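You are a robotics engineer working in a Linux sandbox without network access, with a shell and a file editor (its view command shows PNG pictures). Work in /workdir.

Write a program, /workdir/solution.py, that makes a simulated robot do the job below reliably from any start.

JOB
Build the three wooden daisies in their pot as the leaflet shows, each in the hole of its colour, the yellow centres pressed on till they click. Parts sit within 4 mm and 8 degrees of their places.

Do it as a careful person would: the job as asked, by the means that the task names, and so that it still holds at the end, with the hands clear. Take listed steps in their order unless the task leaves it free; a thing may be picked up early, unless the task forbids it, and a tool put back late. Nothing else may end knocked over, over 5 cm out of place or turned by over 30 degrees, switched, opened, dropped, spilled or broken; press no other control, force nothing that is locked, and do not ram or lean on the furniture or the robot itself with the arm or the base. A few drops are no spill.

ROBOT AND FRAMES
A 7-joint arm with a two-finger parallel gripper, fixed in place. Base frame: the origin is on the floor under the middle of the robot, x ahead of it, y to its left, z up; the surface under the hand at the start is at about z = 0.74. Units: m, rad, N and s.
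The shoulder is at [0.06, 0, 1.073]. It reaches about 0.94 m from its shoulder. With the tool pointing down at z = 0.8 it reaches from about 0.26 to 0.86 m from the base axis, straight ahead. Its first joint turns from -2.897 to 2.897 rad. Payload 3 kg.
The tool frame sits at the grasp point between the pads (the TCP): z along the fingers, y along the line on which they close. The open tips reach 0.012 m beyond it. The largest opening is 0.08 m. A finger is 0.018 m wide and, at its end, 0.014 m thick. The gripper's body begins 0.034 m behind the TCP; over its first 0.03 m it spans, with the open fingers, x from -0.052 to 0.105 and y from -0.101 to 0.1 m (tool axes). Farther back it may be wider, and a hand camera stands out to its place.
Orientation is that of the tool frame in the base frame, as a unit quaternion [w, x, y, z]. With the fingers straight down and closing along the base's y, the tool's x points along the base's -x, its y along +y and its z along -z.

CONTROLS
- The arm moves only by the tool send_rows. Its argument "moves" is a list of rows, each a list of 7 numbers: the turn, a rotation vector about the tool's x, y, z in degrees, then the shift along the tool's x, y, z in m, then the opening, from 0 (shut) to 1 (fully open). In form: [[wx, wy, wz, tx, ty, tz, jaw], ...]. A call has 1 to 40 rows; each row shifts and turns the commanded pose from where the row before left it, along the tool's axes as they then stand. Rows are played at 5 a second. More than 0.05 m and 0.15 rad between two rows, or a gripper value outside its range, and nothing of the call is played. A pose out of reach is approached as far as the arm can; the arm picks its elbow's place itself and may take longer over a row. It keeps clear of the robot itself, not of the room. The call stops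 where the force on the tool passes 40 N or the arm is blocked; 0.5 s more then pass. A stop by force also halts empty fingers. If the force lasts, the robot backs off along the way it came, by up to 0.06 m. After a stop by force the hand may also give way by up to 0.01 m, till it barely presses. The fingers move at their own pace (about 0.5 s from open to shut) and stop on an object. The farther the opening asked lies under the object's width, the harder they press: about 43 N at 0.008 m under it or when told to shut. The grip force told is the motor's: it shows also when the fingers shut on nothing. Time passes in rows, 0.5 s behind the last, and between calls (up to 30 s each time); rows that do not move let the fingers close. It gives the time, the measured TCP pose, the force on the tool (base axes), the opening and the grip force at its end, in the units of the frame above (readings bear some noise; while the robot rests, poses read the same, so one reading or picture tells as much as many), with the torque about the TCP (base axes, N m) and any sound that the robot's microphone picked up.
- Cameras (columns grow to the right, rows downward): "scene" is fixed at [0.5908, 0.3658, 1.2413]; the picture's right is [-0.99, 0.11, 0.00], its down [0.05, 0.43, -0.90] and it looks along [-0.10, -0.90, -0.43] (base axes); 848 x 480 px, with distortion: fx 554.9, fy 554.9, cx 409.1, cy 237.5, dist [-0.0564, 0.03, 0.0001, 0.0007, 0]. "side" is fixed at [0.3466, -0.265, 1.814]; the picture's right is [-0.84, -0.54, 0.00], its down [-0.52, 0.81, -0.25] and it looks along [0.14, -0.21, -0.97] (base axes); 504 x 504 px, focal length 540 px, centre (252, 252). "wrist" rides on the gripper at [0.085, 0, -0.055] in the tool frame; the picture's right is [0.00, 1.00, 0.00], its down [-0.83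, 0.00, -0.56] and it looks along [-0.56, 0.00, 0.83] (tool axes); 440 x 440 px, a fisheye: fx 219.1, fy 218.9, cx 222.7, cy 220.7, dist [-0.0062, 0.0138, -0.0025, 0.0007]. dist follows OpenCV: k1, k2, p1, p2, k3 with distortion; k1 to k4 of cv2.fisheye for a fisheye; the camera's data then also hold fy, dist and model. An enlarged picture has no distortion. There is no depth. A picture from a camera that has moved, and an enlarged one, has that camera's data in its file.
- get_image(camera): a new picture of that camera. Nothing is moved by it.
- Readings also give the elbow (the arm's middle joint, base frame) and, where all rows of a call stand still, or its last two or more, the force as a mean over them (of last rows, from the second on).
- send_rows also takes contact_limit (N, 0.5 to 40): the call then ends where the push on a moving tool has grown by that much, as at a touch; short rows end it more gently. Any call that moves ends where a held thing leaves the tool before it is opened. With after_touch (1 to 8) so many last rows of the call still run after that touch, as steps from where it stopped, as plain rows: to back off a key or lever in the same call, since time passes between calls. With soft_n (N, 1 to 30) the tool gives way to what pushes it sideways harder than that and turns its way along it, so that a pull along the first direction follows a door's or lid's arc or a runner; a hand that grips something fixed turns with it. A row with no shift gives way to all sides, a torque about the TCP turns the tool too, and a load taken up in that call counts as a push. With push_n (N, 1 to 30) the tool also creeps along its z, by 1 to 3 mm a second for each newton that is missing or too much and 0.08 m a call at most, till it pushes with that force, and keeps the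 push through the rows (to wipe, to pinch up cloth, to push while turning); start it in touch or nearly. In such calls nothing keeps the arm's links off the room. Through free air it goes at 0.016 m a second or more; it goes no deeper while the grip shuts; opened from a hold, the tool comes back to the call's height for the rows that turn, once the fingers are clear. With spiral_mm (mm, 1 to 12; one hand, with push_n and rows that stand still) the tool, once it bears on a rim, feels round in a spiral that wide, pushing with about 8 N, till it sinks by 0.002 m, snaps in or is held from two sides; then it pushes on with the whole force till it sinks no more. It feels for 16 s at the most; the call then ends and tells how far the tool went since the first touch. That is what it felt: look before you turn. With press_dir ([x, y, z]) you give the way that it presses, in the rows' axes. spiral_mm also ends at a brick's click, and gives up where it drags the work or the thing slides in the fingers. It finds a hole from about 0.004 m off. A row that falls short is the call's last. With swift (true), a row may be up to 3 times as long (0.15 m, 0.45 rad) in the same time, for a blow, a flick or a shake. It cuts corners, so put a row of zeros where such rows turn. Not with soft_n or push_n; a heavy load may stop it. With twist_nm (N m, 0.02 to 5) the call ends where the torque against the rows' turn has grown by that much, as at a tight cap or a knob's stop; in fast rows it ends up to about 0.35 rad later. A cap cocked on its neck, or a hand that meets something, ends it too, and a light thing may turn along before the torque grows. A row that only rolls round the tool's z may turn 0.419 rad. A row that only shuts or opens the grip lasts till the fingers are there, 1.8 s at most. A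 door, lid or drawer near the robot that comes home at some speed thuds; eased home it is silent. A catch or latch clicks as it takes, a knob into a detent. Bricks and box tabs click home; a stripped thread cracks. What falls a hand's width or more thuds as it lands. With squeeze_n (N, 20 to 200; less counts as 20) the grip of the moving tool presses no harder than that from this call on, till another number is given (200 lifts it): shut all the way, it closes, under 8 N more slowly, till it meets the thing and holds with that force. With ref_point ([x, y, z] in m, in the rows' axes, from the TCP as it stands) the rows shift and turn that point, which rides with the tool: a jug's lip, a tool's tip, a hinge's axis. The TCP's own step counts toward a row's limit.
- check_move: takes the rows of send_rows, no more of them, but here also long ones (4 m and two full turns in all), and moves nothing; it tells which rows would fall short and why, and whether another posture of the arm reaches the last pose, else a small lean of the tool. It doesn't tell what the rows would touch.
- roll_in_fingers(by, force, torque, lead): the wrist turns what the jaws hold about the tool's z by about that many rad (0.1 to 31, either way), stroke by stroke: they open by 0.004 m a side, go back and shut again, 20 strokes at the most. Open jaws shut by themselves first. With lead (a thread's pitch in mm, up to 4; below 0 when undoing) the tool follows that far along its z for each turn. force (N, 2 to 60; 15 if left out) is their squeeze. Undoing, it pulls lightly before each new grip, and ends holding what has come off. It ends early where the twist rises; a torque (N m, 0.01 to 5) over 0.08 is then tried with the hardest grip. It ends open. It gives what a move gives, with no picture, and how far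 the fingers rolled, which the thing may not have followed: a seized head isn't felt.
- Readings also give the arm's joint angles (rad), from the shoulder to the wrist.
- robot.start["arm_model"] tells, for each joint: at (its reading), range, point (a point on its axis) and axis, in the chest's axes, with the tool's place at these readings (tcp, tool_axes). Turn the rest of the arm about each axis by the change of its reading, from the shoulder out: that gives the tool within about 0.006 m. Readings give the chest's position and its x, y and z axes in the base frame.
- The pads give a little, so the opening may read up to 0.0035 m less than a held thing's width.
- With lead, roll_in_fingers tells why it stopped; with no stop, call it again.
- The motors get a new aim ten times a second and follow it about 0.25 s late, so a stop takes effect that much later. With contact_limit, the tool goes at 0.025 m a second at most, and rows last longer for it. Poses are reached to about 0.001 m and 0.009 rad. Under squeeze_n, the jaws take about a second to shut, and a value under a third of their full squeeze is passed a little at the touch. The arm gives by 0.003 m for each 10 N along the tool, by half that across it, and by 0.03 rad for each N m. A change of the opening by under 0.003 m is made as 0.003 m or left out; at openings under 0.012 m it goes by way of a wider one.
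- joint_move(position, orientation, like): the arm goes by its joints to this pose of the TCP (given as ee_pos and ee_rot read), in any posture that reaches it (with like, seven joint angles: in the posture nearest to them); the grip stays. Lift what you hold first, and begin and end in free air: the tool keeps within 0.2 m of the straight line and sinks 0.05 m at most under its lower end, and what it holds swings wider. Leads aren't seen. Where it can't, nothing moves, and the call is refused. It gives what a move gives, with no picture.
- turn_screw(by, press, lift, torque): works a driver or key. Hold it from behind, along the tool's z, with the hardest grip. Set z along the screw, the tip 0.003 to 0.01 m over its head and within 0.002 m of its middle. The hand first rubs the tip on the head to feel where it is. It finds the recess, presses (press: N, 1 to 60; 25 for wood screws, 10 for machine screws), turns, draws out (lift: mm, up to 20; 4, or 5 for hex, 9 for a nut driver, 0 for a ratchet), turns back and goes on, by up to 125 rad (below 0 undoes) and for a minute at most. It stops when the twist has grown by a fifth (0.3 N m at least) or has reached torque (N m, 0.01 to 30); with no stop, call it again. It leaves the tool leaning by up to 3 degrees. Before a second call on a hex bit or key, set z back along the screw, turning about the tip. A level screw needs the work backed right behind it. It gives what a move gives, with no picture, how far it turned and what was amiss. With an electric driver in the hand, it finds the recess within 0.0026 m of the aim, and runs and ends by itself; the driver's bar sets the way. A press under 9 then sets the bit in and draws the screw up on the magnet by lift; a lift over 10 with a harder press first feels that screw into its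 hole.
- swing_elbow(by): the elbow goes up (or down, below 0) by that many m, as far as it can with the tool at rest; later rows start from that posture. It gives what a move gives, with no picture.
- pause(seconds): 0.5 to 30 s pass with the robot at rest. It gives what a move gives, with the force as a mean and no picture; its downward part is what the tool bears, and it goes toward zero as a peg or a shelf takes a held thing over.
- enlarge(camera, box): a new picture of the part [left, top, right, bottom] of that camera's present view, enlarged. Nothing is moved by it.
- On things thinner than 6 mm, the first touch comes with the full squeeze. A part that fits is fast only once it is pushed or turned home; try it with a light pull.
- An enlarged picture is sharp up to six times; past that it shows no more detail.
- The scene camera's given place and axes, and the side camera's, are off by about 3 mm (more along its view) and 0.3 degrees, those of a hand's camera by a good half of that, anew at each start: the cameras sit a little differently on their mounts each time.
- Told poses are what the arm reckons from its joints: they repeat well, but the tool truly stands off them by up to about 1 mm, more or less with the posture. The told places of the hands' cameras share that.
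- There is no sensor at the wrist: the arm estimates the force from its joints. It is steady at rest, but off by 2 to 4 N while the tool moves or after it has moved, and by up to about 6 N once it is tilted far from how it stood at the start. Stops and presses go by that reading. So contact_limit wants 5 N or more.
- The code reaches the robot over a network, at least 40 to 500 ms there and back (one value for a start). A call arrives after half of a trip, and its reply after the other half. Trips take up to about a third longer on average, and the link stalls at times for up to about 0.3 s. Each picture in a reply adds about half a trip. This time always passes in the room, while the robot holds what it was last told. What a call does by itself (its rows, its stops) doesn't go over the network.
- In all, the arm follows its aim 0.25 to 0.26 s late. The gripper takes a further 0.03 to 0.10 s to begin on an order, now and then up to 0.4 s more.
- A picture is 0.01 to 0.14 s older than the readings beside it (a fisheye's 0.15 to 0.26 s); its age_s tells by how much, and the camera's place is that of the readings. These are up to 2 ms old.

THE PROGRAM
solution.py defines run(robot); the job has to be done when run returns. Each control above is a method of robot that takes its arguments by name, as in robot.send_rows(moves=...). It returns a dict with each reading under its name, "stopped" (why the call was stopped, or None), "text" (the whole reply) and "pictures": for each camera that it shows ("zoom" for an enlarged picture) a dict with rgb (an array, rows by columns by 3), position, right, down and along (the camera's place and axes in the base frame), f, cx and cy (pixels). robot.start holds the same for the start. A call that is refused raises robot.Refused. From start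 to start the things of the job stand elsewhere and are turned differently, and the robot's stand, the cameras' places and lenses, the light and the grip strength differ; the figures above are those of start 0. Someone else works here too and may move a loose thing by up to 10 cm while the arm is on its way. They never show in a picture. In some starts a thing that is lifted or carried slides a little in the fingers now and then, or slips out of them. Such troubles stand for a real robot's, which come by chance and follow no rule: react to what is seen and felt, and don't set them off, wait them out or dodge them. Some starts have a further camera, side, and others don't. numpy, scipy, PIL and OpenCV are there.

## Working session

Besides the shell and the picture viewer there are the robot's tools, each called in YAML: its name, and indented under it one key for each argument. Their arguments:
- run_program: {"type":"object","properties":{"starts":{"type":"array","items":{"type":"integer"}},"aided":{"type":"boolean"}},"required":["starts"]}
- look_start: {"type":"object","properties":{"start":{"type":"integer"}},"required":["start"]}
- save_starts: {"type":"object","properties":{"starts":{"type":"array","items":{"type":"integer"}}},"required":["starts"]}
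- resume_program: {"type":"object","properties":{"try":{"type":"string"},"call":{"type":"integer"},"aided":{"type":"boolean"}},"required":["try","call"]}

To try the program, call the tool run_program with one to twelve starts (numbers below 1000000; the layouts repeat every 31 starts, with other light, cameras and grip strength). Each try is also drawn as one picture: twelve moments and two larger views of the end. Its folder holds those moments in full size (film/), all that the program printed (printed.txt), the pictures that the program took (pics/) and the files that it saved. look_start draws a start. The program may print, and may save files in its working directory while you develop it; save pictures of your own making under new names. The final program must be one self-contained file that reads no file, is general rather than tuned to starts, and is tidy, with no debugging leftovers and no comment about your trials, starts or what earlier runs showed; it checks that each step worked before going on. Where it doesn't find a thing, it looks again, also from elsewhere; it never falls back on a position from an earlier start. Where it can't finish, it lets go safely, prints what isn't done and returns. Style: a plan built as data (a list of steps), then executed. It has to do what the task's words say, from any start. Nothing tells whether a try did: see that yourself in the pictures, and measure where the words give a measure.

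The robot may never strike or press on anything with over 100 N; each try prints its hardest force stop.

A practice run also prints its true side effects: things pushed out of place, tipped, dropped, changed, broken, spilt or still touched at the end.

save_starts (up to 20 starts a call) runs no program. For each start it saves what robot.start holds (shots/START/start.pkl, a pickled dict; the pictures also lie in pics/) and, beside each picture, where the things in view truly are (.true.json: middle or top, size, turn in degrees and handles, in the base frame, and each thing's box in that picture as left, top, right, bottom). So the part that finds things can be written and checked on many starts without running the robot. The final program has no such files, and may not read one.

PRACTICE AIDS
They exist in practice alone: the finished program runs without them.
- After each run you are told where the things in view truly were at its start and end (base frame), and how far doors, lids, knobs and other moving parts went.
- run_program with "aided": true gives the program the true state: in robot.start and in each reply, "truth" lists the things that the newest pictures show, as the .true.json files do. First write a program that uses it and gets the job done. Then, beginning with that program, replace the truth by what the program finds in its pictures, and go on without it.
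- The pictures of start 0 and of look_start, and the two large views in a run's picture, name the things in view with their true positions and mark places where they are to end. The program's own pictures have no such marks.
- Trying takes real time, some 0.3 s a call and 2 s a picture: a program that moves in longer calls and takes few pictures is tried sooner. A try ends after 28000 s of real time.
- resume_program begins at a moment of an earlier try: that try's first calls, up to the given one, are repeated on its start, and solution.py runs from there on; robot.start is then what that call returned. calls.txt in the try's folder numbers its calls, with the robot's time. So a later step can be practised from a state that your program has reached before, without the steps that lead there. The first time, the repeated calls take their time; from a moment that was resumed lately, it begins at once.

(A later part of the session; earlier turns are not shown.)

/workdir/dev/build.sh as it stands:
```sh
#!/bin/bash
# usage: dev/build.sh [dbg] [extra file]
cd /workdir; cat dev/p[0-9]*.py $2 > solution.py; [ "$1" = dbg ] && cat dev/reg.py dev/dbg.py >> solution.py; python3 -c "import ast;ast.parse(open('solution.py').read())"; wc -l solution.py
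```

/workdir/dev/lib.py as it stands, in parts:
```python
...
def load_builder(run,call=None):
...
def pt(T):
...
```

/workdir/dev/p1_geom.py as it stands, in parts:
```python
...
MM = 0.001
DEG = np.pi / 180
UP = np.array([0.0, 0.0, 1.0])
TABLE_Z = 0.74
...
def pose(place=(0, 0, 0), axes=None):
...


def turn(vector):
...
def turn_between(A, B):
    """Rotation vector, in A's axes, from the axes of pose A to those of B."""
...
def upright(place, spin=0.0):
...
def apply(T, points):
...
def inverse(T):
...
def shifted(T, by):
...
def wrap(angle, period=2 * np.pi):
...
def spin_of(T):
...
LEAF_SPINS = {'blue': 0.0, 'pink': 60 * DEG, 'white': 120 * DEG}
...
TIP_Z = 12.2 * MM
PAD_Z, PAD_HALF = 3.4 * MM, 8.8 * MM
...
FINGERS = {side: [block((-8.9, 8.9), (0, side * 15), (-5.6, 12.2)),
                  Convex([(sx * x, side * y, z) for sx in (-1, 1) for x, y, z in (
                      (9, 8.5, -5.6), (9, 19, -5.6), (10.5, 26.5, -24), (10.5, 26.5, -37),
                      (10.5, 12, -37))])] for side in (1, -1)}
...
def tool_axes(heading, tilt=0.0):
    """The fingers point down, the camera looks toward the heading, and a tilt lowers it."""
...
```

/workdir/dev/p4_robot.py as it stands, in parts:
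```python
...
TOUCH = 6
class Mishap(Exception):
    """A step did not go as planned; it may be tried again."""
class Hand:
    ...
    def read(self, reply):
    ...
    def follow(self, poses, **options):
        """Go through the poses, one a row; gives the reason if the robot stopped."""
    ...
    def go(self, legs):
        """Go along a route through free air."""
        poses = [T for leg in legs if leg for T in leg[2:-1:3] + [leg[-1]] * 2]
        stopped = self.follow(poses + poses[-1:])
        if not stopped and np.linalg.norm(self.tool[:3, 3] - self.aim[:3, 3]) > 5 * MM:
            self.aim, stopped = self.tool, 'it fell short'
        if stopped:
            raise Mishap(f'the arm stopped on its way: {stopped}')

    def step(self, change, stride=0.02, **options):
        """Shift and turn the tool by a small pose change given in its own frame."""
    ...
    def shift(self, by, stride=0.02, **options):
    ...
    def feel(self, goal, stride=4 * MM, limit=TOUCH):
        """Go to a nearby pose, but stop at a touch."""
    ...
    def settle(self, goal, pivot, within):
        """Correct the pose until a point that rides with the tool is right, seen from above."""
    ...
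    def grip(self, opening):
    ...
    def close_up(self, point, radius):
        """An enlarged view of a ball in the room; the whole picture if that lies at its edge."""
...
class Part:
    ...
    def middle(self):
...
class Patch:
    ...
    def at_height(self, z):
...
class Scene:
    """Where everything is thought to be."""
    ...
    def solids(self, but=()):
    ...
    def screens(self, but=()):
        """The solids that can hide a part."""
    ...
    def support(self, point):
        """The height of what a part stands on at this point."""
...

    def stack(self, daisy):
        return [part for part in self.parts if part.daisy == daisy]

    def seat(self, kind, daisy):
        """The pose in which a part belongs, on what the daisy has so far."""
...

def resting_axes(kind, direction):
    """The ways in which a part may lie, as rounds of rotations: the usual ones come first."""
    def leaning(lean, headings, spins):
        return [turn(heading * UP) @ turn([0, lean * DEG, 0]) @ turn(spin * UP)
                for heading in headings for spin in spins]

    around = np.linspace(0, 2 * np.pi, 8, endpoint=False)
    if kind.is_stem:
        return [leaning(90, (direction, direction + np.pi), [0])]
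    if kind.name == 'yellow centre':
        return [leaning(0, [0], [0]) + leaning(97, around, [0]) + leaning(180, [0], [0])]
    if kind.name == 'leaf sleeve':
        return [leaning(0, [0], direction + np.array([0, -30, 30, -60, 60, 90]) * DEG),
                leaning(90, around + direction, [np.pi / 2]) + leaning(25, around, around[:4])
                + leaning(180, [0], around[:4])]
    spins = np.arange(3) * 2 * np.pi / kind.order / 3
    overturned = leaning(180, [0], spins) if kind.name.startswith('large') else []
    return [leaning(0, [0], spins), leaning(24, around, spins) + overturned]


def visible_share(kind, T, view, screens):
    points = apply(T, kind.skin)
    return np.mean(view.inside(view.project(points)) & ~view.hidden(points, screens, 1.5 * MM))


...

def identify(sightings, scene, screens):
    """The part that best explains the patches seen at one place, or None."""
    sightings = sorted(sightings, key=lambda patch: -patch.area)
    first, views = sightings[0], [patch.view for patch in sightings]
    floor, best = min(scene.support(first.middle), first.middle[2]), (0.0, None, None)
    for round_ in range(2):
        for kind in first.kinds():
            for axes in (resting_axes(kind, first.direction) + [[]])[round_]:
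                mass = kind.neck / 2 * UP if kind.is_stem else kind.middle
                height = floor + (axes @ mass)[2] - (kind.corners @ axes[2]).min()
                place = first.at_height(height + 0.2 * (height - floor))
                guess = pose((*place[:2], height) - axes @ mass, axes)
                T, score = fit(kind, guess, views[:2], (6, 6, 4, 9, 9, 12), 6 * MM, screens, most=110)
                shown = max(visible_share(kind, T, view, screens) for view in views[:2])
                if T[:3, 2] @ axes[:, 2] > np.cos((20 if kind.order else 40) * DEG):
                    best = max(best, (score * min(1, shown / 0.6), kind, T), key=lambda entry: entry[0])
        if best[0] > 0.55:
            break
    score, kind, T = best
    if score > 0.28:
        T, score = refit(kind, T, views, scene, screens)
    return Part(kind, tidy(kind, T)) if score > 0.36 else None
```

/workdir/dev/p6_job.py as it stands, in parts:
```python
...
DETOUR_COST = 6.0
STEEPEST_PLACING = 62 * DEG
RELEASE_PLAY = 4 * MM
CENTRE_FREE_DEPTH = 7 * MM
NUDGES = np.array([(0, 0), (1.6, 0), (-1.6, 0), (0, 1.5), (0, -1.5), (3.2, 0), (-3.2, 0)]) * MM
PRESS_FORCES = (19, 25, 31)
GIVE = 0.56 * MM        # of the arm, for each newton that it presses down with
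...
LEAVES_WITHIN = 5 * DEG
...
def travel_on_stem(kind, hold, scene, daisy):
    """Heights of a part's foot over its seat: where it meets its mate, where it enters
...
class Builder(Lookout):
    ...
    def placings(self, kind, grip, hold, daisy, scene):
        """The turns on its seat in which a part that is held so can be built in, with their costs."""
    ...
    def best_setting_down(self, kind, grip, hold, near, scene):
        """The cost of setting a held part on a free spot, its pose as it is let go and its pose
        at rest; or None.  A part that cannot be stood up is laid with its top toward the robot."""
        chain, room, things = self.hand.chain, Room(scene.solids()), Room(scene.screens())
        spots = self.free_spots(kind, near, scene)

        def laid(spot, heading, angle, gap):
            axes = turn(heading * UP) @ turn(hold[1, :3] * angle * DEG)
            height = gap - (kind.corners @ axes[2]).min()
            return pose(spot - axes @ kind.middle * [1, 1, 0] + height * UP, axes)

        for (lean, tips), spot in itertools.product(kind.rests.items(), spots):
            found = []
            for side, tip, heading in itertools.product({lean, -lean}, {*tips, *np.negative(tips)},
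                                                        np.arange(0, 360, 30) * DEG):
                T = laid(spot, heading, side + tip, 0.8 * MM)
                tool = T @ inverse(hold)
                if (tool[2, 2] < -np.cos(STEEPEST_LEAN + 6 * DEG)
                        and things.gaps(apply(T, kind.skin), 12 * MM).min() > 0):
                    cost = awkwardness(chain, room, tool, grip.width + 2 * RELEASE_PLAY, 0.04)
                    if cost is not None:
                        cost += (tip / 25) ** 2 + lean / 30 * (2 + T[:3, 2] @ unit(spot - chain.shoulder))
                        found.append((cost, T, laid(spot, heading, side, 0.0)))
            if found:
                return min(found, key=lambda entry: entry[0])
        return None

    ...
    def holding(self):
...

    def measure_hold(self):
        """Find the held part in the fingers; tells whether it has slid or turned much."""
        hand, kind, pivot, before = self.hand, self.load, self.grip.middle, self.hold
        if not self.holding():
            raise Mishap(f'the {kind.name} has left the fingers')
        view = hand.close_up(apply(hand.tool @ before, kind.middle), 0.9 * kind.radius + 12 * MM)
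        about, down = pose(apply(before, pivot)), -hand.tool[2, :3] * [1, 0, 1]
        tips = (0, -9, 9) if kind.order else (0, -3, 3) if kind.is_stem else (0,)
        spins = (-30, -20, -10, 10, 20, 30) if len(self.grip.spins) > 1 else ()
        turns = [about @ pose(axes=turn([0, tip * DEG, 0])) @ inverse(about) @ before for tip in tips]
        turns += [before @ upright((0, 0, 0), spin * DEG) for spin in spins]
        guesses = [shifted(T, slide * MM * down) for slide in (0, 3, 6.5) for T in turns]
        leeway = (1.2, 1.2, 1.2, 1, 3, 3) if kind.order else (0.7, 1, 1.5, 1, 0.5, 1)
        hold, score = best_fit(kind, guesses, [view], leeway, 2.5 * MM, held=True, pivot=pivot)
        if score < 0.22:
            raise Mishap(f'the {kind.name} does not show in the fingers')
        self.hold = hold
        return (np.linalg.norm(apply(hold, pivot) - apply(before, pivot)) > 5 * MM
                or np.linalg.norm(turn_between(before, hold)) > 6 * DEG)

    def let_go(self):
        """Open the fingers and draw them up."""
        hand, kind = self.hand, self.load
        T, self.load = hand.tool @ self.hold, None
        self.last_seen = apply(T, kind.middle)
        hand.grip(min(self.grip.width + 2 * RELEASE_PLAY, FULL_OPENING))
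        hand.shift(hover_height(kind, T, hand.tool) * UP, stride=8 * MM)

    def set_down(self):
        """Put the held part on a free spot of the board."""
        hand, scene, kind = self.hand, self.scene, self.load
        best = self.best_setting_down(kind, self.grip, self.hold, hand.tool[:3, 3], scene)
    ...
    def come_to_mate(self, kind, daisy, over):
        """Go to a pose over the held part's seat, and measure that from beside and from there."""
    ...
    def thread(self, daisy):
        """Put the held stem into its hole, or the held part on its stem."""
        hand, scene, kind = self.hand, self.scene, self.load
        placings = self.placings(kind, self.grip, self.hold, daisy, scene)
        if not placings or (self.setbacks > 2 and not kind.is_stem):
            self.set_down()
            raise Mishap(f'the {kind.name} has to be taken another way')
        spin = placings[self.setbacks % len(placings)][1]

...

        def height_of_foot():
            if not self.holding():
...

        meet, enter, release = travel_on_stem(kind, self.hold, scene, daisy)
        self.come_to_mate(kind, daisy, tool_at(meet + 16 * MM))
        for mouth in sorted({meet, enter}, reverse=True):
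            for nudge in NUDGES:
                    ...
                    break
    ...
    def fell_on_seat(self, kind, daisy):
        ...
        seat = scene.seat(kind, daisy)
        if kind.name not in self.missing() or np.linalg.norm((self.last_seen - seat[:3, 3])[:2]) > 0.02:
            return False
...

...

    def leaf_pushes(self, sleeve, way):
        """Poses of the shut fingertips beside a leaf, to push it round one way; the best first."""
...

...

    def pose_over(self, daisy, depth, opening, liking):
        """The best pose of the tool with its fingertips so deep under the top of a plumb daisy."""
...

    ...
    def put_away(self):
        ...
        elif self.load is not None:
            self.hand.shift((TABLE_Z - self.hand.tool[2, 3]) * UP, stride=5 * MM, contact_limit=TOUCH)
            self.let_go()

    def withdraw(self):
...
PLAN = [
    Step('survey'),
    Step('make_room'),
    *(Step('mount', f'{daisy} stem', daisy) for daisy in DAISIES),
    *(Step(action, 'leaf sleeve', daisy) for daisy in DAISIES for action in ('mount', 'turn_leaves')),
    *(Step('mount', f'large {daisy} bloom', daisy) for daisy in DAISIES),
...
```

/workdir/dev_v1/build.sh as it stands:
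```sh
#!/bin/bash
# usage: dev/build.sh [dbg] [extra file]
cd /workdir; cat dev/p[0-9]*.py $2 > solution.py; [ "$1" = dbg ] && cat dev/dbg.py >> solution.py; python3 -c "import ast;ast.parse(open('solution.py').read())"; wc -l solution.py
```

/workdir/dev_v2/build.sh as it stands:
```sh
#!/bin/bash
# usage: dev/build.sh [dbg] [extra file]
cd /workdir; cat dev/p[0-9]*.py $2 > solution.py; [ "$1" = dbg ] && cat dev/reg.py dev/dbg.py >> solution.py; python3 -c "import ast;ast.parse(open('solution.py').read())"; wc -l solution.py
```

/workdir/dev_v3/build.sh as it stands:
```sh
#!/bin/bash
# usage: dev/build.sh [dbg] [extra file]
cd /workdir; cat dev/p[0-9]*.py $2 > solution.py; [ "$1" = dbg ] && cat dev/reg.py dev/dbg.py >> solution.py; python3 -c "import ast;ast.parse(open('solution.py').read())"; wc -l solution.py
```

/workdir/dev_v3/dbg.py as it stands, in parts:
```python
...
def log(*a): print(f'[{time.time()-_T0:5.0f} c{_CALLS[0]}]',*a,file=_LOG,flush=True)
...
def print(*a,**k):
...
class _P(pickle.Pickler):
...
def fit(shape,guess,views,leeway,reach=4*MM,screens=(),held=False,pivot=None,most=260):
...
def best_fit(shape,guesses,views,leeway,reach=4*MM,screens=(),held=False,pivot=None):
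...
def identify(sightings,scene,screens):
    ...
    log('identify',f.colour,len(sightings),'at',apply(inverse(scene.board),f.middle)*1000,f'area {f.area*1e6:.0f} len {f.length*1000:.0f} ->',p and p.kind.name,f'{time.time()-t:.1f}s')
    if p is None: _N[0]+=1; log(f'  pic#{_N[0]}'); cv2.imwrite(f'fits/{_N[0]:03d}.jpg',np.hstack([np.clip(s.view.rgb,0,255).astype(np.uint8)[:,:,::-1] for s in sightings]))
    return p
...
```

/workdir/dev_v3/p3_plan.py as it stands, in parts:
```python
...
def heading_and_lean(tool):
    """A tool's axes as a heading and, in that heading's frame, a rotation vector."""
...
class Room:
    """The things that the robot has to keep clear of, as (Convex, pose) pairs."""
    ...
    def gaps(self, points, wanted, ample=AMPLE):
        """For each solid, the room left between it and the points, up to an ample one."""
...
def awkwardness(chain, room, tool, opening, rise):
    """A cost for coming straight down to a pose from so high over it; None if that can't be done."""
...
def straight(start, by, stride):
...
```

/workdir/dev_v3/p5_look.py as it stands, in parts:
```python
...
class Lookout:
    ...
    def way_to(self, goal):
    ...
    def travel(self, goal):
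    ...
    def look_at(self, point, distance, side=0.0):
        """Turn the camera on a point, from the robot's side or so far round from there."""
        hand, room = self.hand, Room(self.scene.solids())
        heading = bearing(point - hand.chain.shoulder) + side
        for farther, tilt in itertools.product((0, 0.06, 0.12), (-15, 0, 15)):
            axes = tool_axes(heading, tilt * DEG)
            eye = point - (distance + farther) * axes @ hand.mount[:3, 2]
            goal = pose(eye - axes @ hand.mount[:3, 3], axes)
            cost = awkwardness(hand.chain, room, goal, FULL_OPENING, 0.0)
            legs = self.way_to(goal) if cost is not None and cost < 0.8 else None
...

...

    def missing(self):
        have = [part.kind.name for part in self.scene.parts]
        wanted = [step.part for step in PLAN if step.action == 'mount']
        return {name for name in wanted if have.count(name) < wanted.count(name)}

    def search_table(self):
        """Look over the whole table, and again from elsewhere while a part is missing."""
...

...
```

View /tmp/m.png

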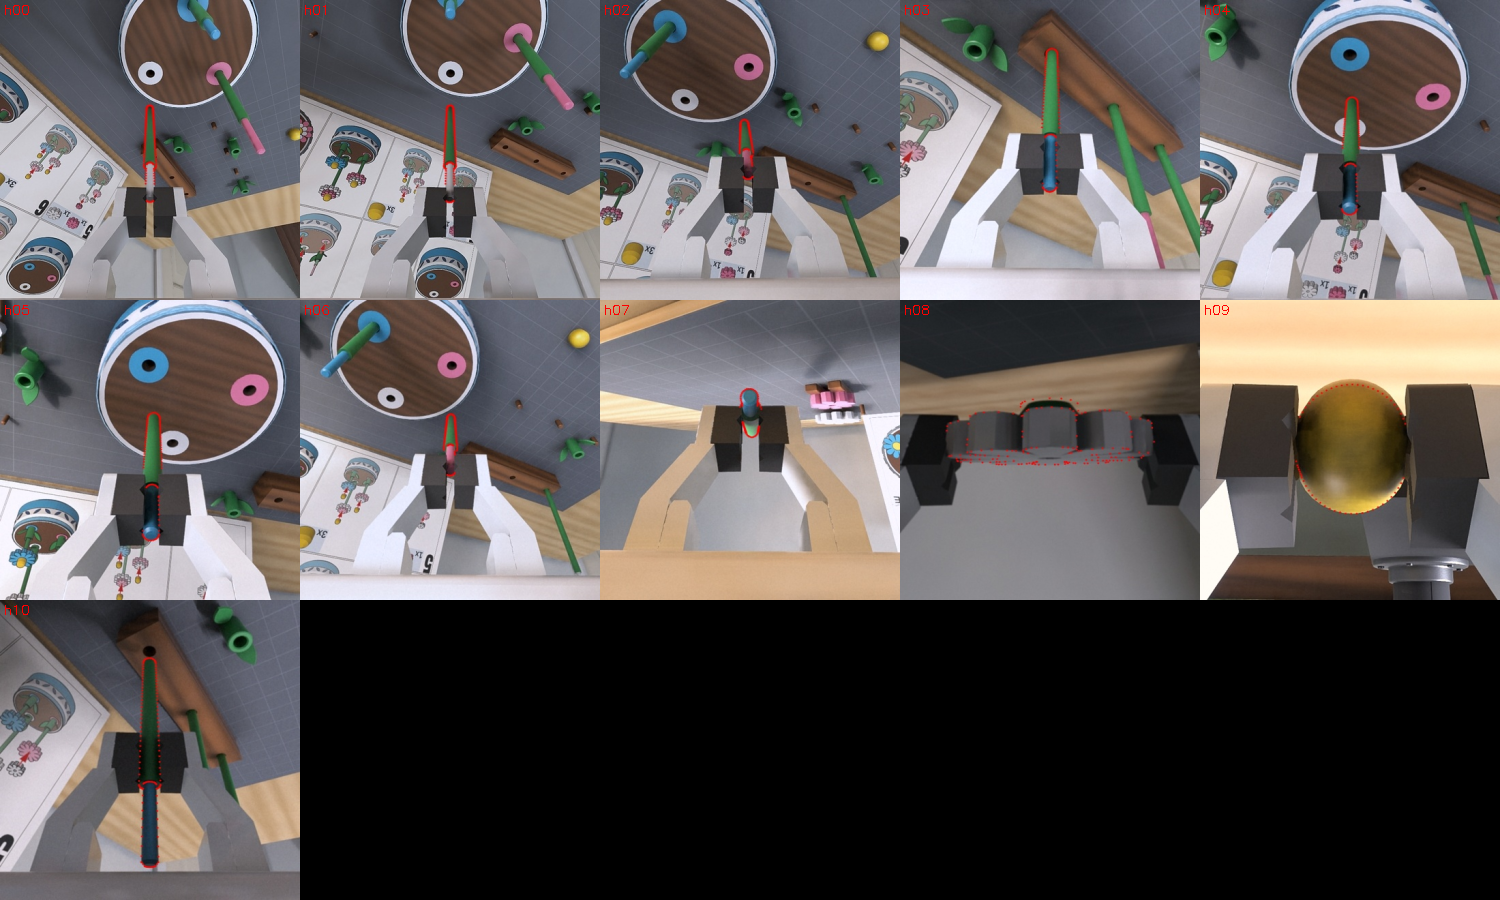

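```bash
cd /workdir && cp -r dev dev_v4 && python3 - <<'E'
import re
def sub(f,a,b):
    s=open(f).read(); assert s.count(a)==1,(f,s.count(a),a[:60]); open(f,'w').write(s.replace(a,b))
def between(f,a,b,new):
    s=open(f).read(); i=s.index(a); j=s.index(b,i); open(f,'w').write(s[:i]+new+s[j:])
J,R='dev/p6_job.py','dev/p4_robot.py'
sub(J,"STEEPEST_PLACING = 62 * DEG","STEEPEST_PLACING = 100 * DEG")
sub(J,"NUDGES = np.array([(0, 0), (1.6, 0), (-1.6, 0), (0, 1.5), (0, -1.5), (3.2, 0), (-3.2, 0)]) * MM",
"NUDGES = np.array([(0, 0), (1.6, 0), (-1.6, 0), (0, 1.5), (0, -1.5),\n                   (3.2, 0), (-3.2, 0), (5, 0), (-5, 0)]) * MM")
between(J,"    def measure_hold(self):","    def let_go(self):",'''    def measure_hold(self):
        """Find the held part in the fingers; tells whether it has slid or turned much."""
        hand, kind, before = self.hand, self.load, self.hold
        if not self.holding():
            raise Mishap(f'the {kind.name} has left the fingers')
        view = hand.close_up(apply(hand.tool @ before, kind.middle), 0.9 * kind.radius + 12 * MM)
        pads, down = pose(PAD_Z * UP), -hand.tool[2, :3] * [1, 0, 1]
        pivot = apply(inverse(before), PAD_Z * UP)

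        def search(slides, tips, spins, leeway):
            holds = [shifted(before, slide * MM * down) for slide in slides]
            guesses = [pads @ pose(axes=turn([0, tip * DEG, 0])) @ inverse(pads) @ T
                       for T in holds for tip in tips]
            guesses += [T @ upright((0, 0, 0), spin * DEG) for T in holds for spin in spins]
            return best_fit(kind, guesses, [view], leeway, 2.5 * MM, held=True, pivot=pivot)

        hold, score = search(
            (0, 3, 6.5), (0, -9, 9) if kind.order else (0, -3, 3) if kind.is_stem else (0,),
            (-30, -20, -10, 10, 20, 30) if len(self.grip.spins) > 1 else (),
            (1.2, 1.2, 1.2, 1, 3, 3) if kind.order else (0.7, 1, 1.5, 1, 0.5, 1))
        if score < 0.5:
            wider = search(range(-4, 50 if kind.is_stem else 18, 4), range(-35, 36, 7), (),
                           (1.2, 1.2, 2.5, 1, 4, 2))
            hold, score = wider if wider[1] > score + 0.1 else (hold, score)
        if score < 0.22:
            raise Mishap(f'the {kind.name} does not show in the fingers')
        self.hold = hold
        return (np.linalg.norm(apply(hold, pivot) - apply(before, pivot)) > 5 * MM
                or np.linalg.norm(turn_between(before, hold)) > 6 * DEG)

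''')
between(J,"    def leaf_pushes(self","    def pose_over(self",'''    def leaf_pushes(self, sleeve, angle):
        """Arcs on which the shut fingertips push a sleeve round by an angle; the best first."""
        chain, way, found = self.hand.chain, np.sign(angle), []
        room, others = Room(self.scene.solids()), Room(self.scene.solids([sleeve]))
        fingers = Room([(piece, np.eye(4)) for side in (1, -1) for piece in FINGERS[side]])
        for leaf, heading, tilt in itertools.product((0, 180), range(0, 360, 15), range(-30, 31, 15)):
            axes = tool_axes(heading * DEG, tilt * DEG)
            tips = np.array([26, -way * (10 + np.abs(axes[1, :2]) @ [9, 15]), 11]) * MM
            arc = [upright(sleeve.pose[:3, 3], spin_of(sleeve.pose) + (leaf + way * k) * DEG)
                   @ pose(tips - TIP_Z * axes[:, 2], axes) for k in range(40 + int(abs(angle) / DEG))]
            cost = awkwardness(chain, room, arc[0], 0.0, 0.03)
            if cost is not None:
                touch = next((k for k, T in enumerate(arc[:40]) if fingers.gaps(
                    apply(inverse(T) @ sleeve.pose, sleeve.kind.corners), 0.0).min() < 0), 40)
                arc = arc[:touch + int(abs(angle) / DEG) + 1]
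                if touch < 40 and awkwardness(chain, others, arc[-1], 0.0, 0.0) is not None:
                    found.append((cost + abs(tilt) / 60 + touch / 20, arc))
        return [arc for _, arc in sorted(found, key=lambda entry: entry[0])]

    def measure_leaves(self, sleeve):
        kind = sleeve.kind
        self.look_at(sleeve.middle(), 0.2)
        view = self.hand.close_up(sleeve.middle(), kind.radius + 8 * MM)
        guesses = [sleeve.pose @ upright((0, 0, 0), spin * DEG) for spin in range(0, 180, 10)]
        T, _ = best_fit(kind, guesses, [view], (1, 1, 1, 1, 1, 6), 3 * MM, self.scene.screens([sleeve]))
        sleeve.pose = upright(sleeve.pose[:3, 3], spin_of(T))

    def align(self, name, daisy):
        """Push a sleeve round on its stem, if its leaves do not point as the leaflet shows."""
        hand, scene, sleeve = self.hand, self.scene, self.scene.stack(daisy)[1]
        for _ in range(4):
            miss = wrap(spin_of(scene.pot) + LEAF_SPINS[daisy] - spin_of(sleeve.pose), np.pi)
            if abs(miss) < LEAVES_WITHIN:
                return
            hand.grip(0.0)
            arcs = self.leaf_pushes(sleeve, np.clip(miss, -35 * DEG, 35 * DEG))
            arc = next((arc for arc in arcs[:6] if self.way_to(shifted(arc[0], 30 * MM * UP))), None)
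            if arc is None:
                break
            self.travel(shifted(arc[0], 30 * MM * UP))
            if not hand.feel(arc[0]):
                hand.settle(arc[0], TIP_Z * UP, 0.5 * MM)
                if not hand.follow(arc[::-3][::-1] + arc[-1:], contact_limit=TOUCH):
                    hand.follow(arc[:-13:-3])
            hand.shift(30 * MM * UP, stride=6 * MM)
            self.measure_leaves(sleeve)
        print(f'The {name} of the {daisy} daisy may not point as the leaflet shows.')

''')
sub(J,"for action in ('mount', 'turn_leaves')),","for action in ('mount', 'align')),")
sub(J,'''            self.hand.shift((TABLE_Z - self.hand.tool[2, 3]) * UP, stride=5 * MM, contact_limit=TOUCH)
            self.let_go()
''','''            hand, room = self.hand, Room(self.scene.solids())
            down = itertools.takewhile(
                lambda T: awkwardness(hand.chain, room, T, hand.opening, 0.0) is not None,
                straight(hand.aim, -0.4 * UP, 5 * MM))
            hand.follow(list(down), contact_limit=TOUCH)
            self.let_go()
''')
between(J,"        placings = self.placings(kind, self.grip, self.hold, daisy, scene)\n        if not placings","        def height_of_foot():",'''        spins = [spin for _, spin in self.placings(kind, self.grip, self.hold, daisy, scene)]
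        meet, enter, release = travel_on_stem(kind, self.hold, scene, daisy)

        def tool_at(height, nudge=(0, 0)):
            tool = scene.seat(kind, daisy) @ upright(height * UP, spin) @ inverse(self.hold)
            return shifted(tool, turn(heading_and_lean(tool)[0] * UP) @ [*nudge, 0])

''')
sub(J,'''        meet, enter, release = travel_on_stem(kind, self.hold, scene, daisy)
        self.come_to_mate(kind, daisy, tool_at(meet + 16 * MM))
''','''        for spin in np.roll(spins, -self.setbacks) if self.setbacks < 3 + 2 * kind.is_stem else ():
            if self.way_to(tool_at(meet + 16 * MM)):
                break
        else:
            self.set_down()
            raise Mishap(f'the {kind.name} has to be taken another way')
        self.come_to_mate(kind, daisy, tool_at(meet + 16 * MM))
''')
# setting down: from a little higher if the fingertips would touch first
sub(J,'''        for (lean, tips), spot in itertools.product(kind.rests.items(), spots):
''','''        for gap, (lean, tips), spot in itertools.product((0.8 * MM, 4 * MM), kind.rests.items(), spots):
''')
sub(J,"T = laid(spot, heading, side + tip, 0.8 * MM)","T = laid(spot, heading, side + tip, gap)")
# go: wait for the arm to come to rest
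sub(R,'''        stopped = self.follow(poses + poses[-1:])
        if not stopped and np.linalg.norm(self.tool[:3, 3] - self.aim[:3, 3]) > 5 * MM:
            self.aim, stopped = self.tool, 'it fell short'
''','''        stopped = self.follow(poses + poses[-1:])
        if not stopped and np.linalg.norm(self.tool[:3, 3] - self.aim[:3, 3]) > 3 * MM:
            stopped = self.follow([self.aim] * 4)
        if not stopped and np.linalg.norm(self.tool[:3, 3] - self.aim[:3, 3]) > 7 * MM:
            self.aim, stopped = self.tool, 'it fell short'
''')
between(R,"def resting_axes(kind","def visible_share(",'''def resting_poses(kind, patch, floor):
    """The poses in which a part may lie under a patch, in two rounds: the usual ones first."""
    def resting(leans, headings=(0,), spins=(0,), slides=(0,), lifts=(0,)):
        for lean, heading, spin, slide, lift in itertools.product(leans, headings, spins, slides, lifts):
            axes = turn(heading * UP) @ turn([0, lean * DEG, 0]) @ turn(spin * UP)
            mass = (kind.neck / 2 + slide * MM) * UP if kind.is_stem else kind.middle
            height = floor + lift * MM + (axes @ mass)[2] - (kind.corners @ axes[2]).min()
            place = patch.at_height(height + 0.2 * (height - floor) * (not kind.is_stem))
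            yield pose((*place[:2], height) - axes @ mass, axes)

    around, along = np.linspace(0, 2 * np.pi, 8, endpoint=False), patch.direction
    if kind.is_stem:
        ends = (along, along + np.pi)
        return ([*resting([90], ends, slides=(0, -8, 8))],
                [*resting([90], ends, slides=range(-40, 41, 8), lifts=(0, 12, 24)),
                 *resting([50, 62, 76, 104, 118, 130], ends, slides=range(-16, 17, 8))])
    if kind.name == 'yellow centre':
        return [*resting([0, 180]), *resting([97], around)], []
    if kind.name == 'leaf sleeve':
        return ([*resting([0], spins=along + np.arange(0, 180, 30) * DEG)],
                [*resting([90], around + along, [np.pi / 2]), *resting([25], around, around[:4]),
                 *resting([180], spins=around[:4])])
    spins = np.arange(3) * 2 * np.pi / kind.order / 3
    overturned = [180] if kind.name.startswith('large') else []
    return [*resting([0], spins=spins)], [*resting([24], around, spins), *resting(overturned, spins=spins)]


''')
between(R,"def identify(sightings","    score, kind, T = best",'''def identify(sightings, scene, screens):
    """The part that best explains the patches seen at one place, or None."""
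    sightings = sorted(sightings, key=lambda patch: -patch.area)
    first, views = sightings[0], [patch.view for patch in sightings]
    floor, best = min(scene.support(first.middle), first.middle[2]), (0.0, None, None)
    kinds = [kind for kind in first.kinds() if not kind.is_stem or kind.name in scene.missing()]
    for round_ in range(2):
        for kind in kinds:
            for guess in resting_poses(kind, first, floor)[round_]:
                T, score = fit(kind, guess, views[:2], (6, 6, 4, 9, 9, 12), 6 * MM, screens, most=110)
                shown = max(visible_share(kind, T, view, screens) for view in views[:2])
                if T[:3, 2] @ guess[:3, 2] > np.cos((20 if kind.order else 40) * DEG):
                    best = max(best, (score * min(1, shown / 0.6), kind, T), key=lambda entry: entry[0])
        if best[0] > 0.55:
            break
''')
L='dev/p5_look.py'
between(L,"    def missing(self):","    def search_table(self):","")
sub(R,'''    def stack(self, daisy):''','''    def missing(self):
        have = [part.kind.name for part in self.parts]
        wanted = [step.part for step in PLAN if step.action == 'mount']
        return {name for name in wanted if have.count(name) < wanted.count(name)}

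    def stack(self, daisy):''')
for f in (L,J):
    s=open(f).read(); open(f,'w').write(s.replace('self.missing()','self.scene.missing()'))
# dbg: keep what identify was given
D='dev/dbg.py'
sub(D,"    if p is None: _N[0]+=1;","""    if f.colour!='white' or p is not None:
        _N[0]+=1; os.makedirs('fits',exist_ok=True); log(f'  ident#{_N[0]}')
        _P(open(f'fits/{_N[0]:03d}.pkl','wb')).dump(dict(sightings=[s.__dict__ for s in sightings],scene=dict(pot=scene.pot,board=scene.board,leaflet=scene.leaflet),parts=[(q.kind.name,q.pose,q.daisy) for q in scene.parts],truth=_TRUTH.get('all')))
    if p is None: _N[0]+=1;""")
E
grep -n "resting_axes\|turn_leaves" dev/*.py; python3 - <<'E'
exec(open('/workdir/dev/lib.py').read())
np.set_printoptions(precision=1,suppress=True,linewidth=180)
for run,call,daisy in (('018_start10',218,'blue'),('018_start10',251,'pink'),('018_start4',179,'blue'),('018_start4',248,'white'),('018_start5',220,'pink')):
    b=load_builder('/workdir/runs/'+run,call); scene,hand=b.scene,b.hand
    sleeve=scene.stack(daisy)[1]
    miss = wrap(spin_of(scene.pot) + LEAF_SPINS[daisy] - spin_of(sleeve.pose), np.pi)
    t=time.time(); P=b.leaf_pushes(sleeve,miss)
    print(run,daisy,'miss',miss/DEG,len(P),time.time()-t)
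    for arc in P[:2]: print('   ',pt(arc[0]),len(arc))
E
```

```text
018_start10 blue miss -22.265551895463688 16 0.8869912624359131
    [694.8 -82.3 827.3] head -68 tilt -15 roll -0 35
    [695.9 -85.  826.1] head -68 tilt -30 roll 0 36
018_start10 pink miss 25.281653271665096 9 0.8665311336517334
    [662.8  45.6 826.4] head 125 tilt -30 roll 0 39
    [666.6  44.5 827.7] head 110 tilt -15 roll -0 45
018_start4 blue miss -8.948936662058111 18 0.8390874862670898
    [638.8  10.1 827.4] head -81 tilt -15 roll -0 21
    [641.4  10.7 827.4] head -66 tilt -15 roll -0 28
018_start4 white miss 21.222805154598596 8 0.9024350643157959
    [702.3  50.1 827.3] head 9 tilt -15 roll -0 34
    [705.   50.6 826.1] head 24 tilt -30 roll -0 44
018_start5 pink miss 10.549441557786757 5 0.9103283882141113
    [654.  192.6 827.7] head 140 tilt -15 roll -0 23
    [651.8 194.5 826.5] head 140 tilt -30 roll -0 24
```

```bash
cd /workdir && sed -i "s/^DROP=.*/DROP={'stem':0.6,'sleeve':0.0,'bloom':0.3,'centre':0.4}; MISSPIN=0.7; SALT=2; del PLAN[11:-1]; _MISS=Scene.missing/" dev/sab.py && python3 - <<'E'
s=open('/workdir/dev/sab.py').read()
s=s.replace("del PLAN[11:-1]; _MISS=Scene.missing","UPTO=11")
s+='''
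_carry0=carry_out
def carry_out(builder,step):
    if step in PLAN[UPTO:-1]: return True
    return _carry0(builder,step)
'''
open('/workdir/dev/sab.py','w').write(s)
E
dev/build.sh dbg dev/sab.py
```

```text
2170 solution.py
```

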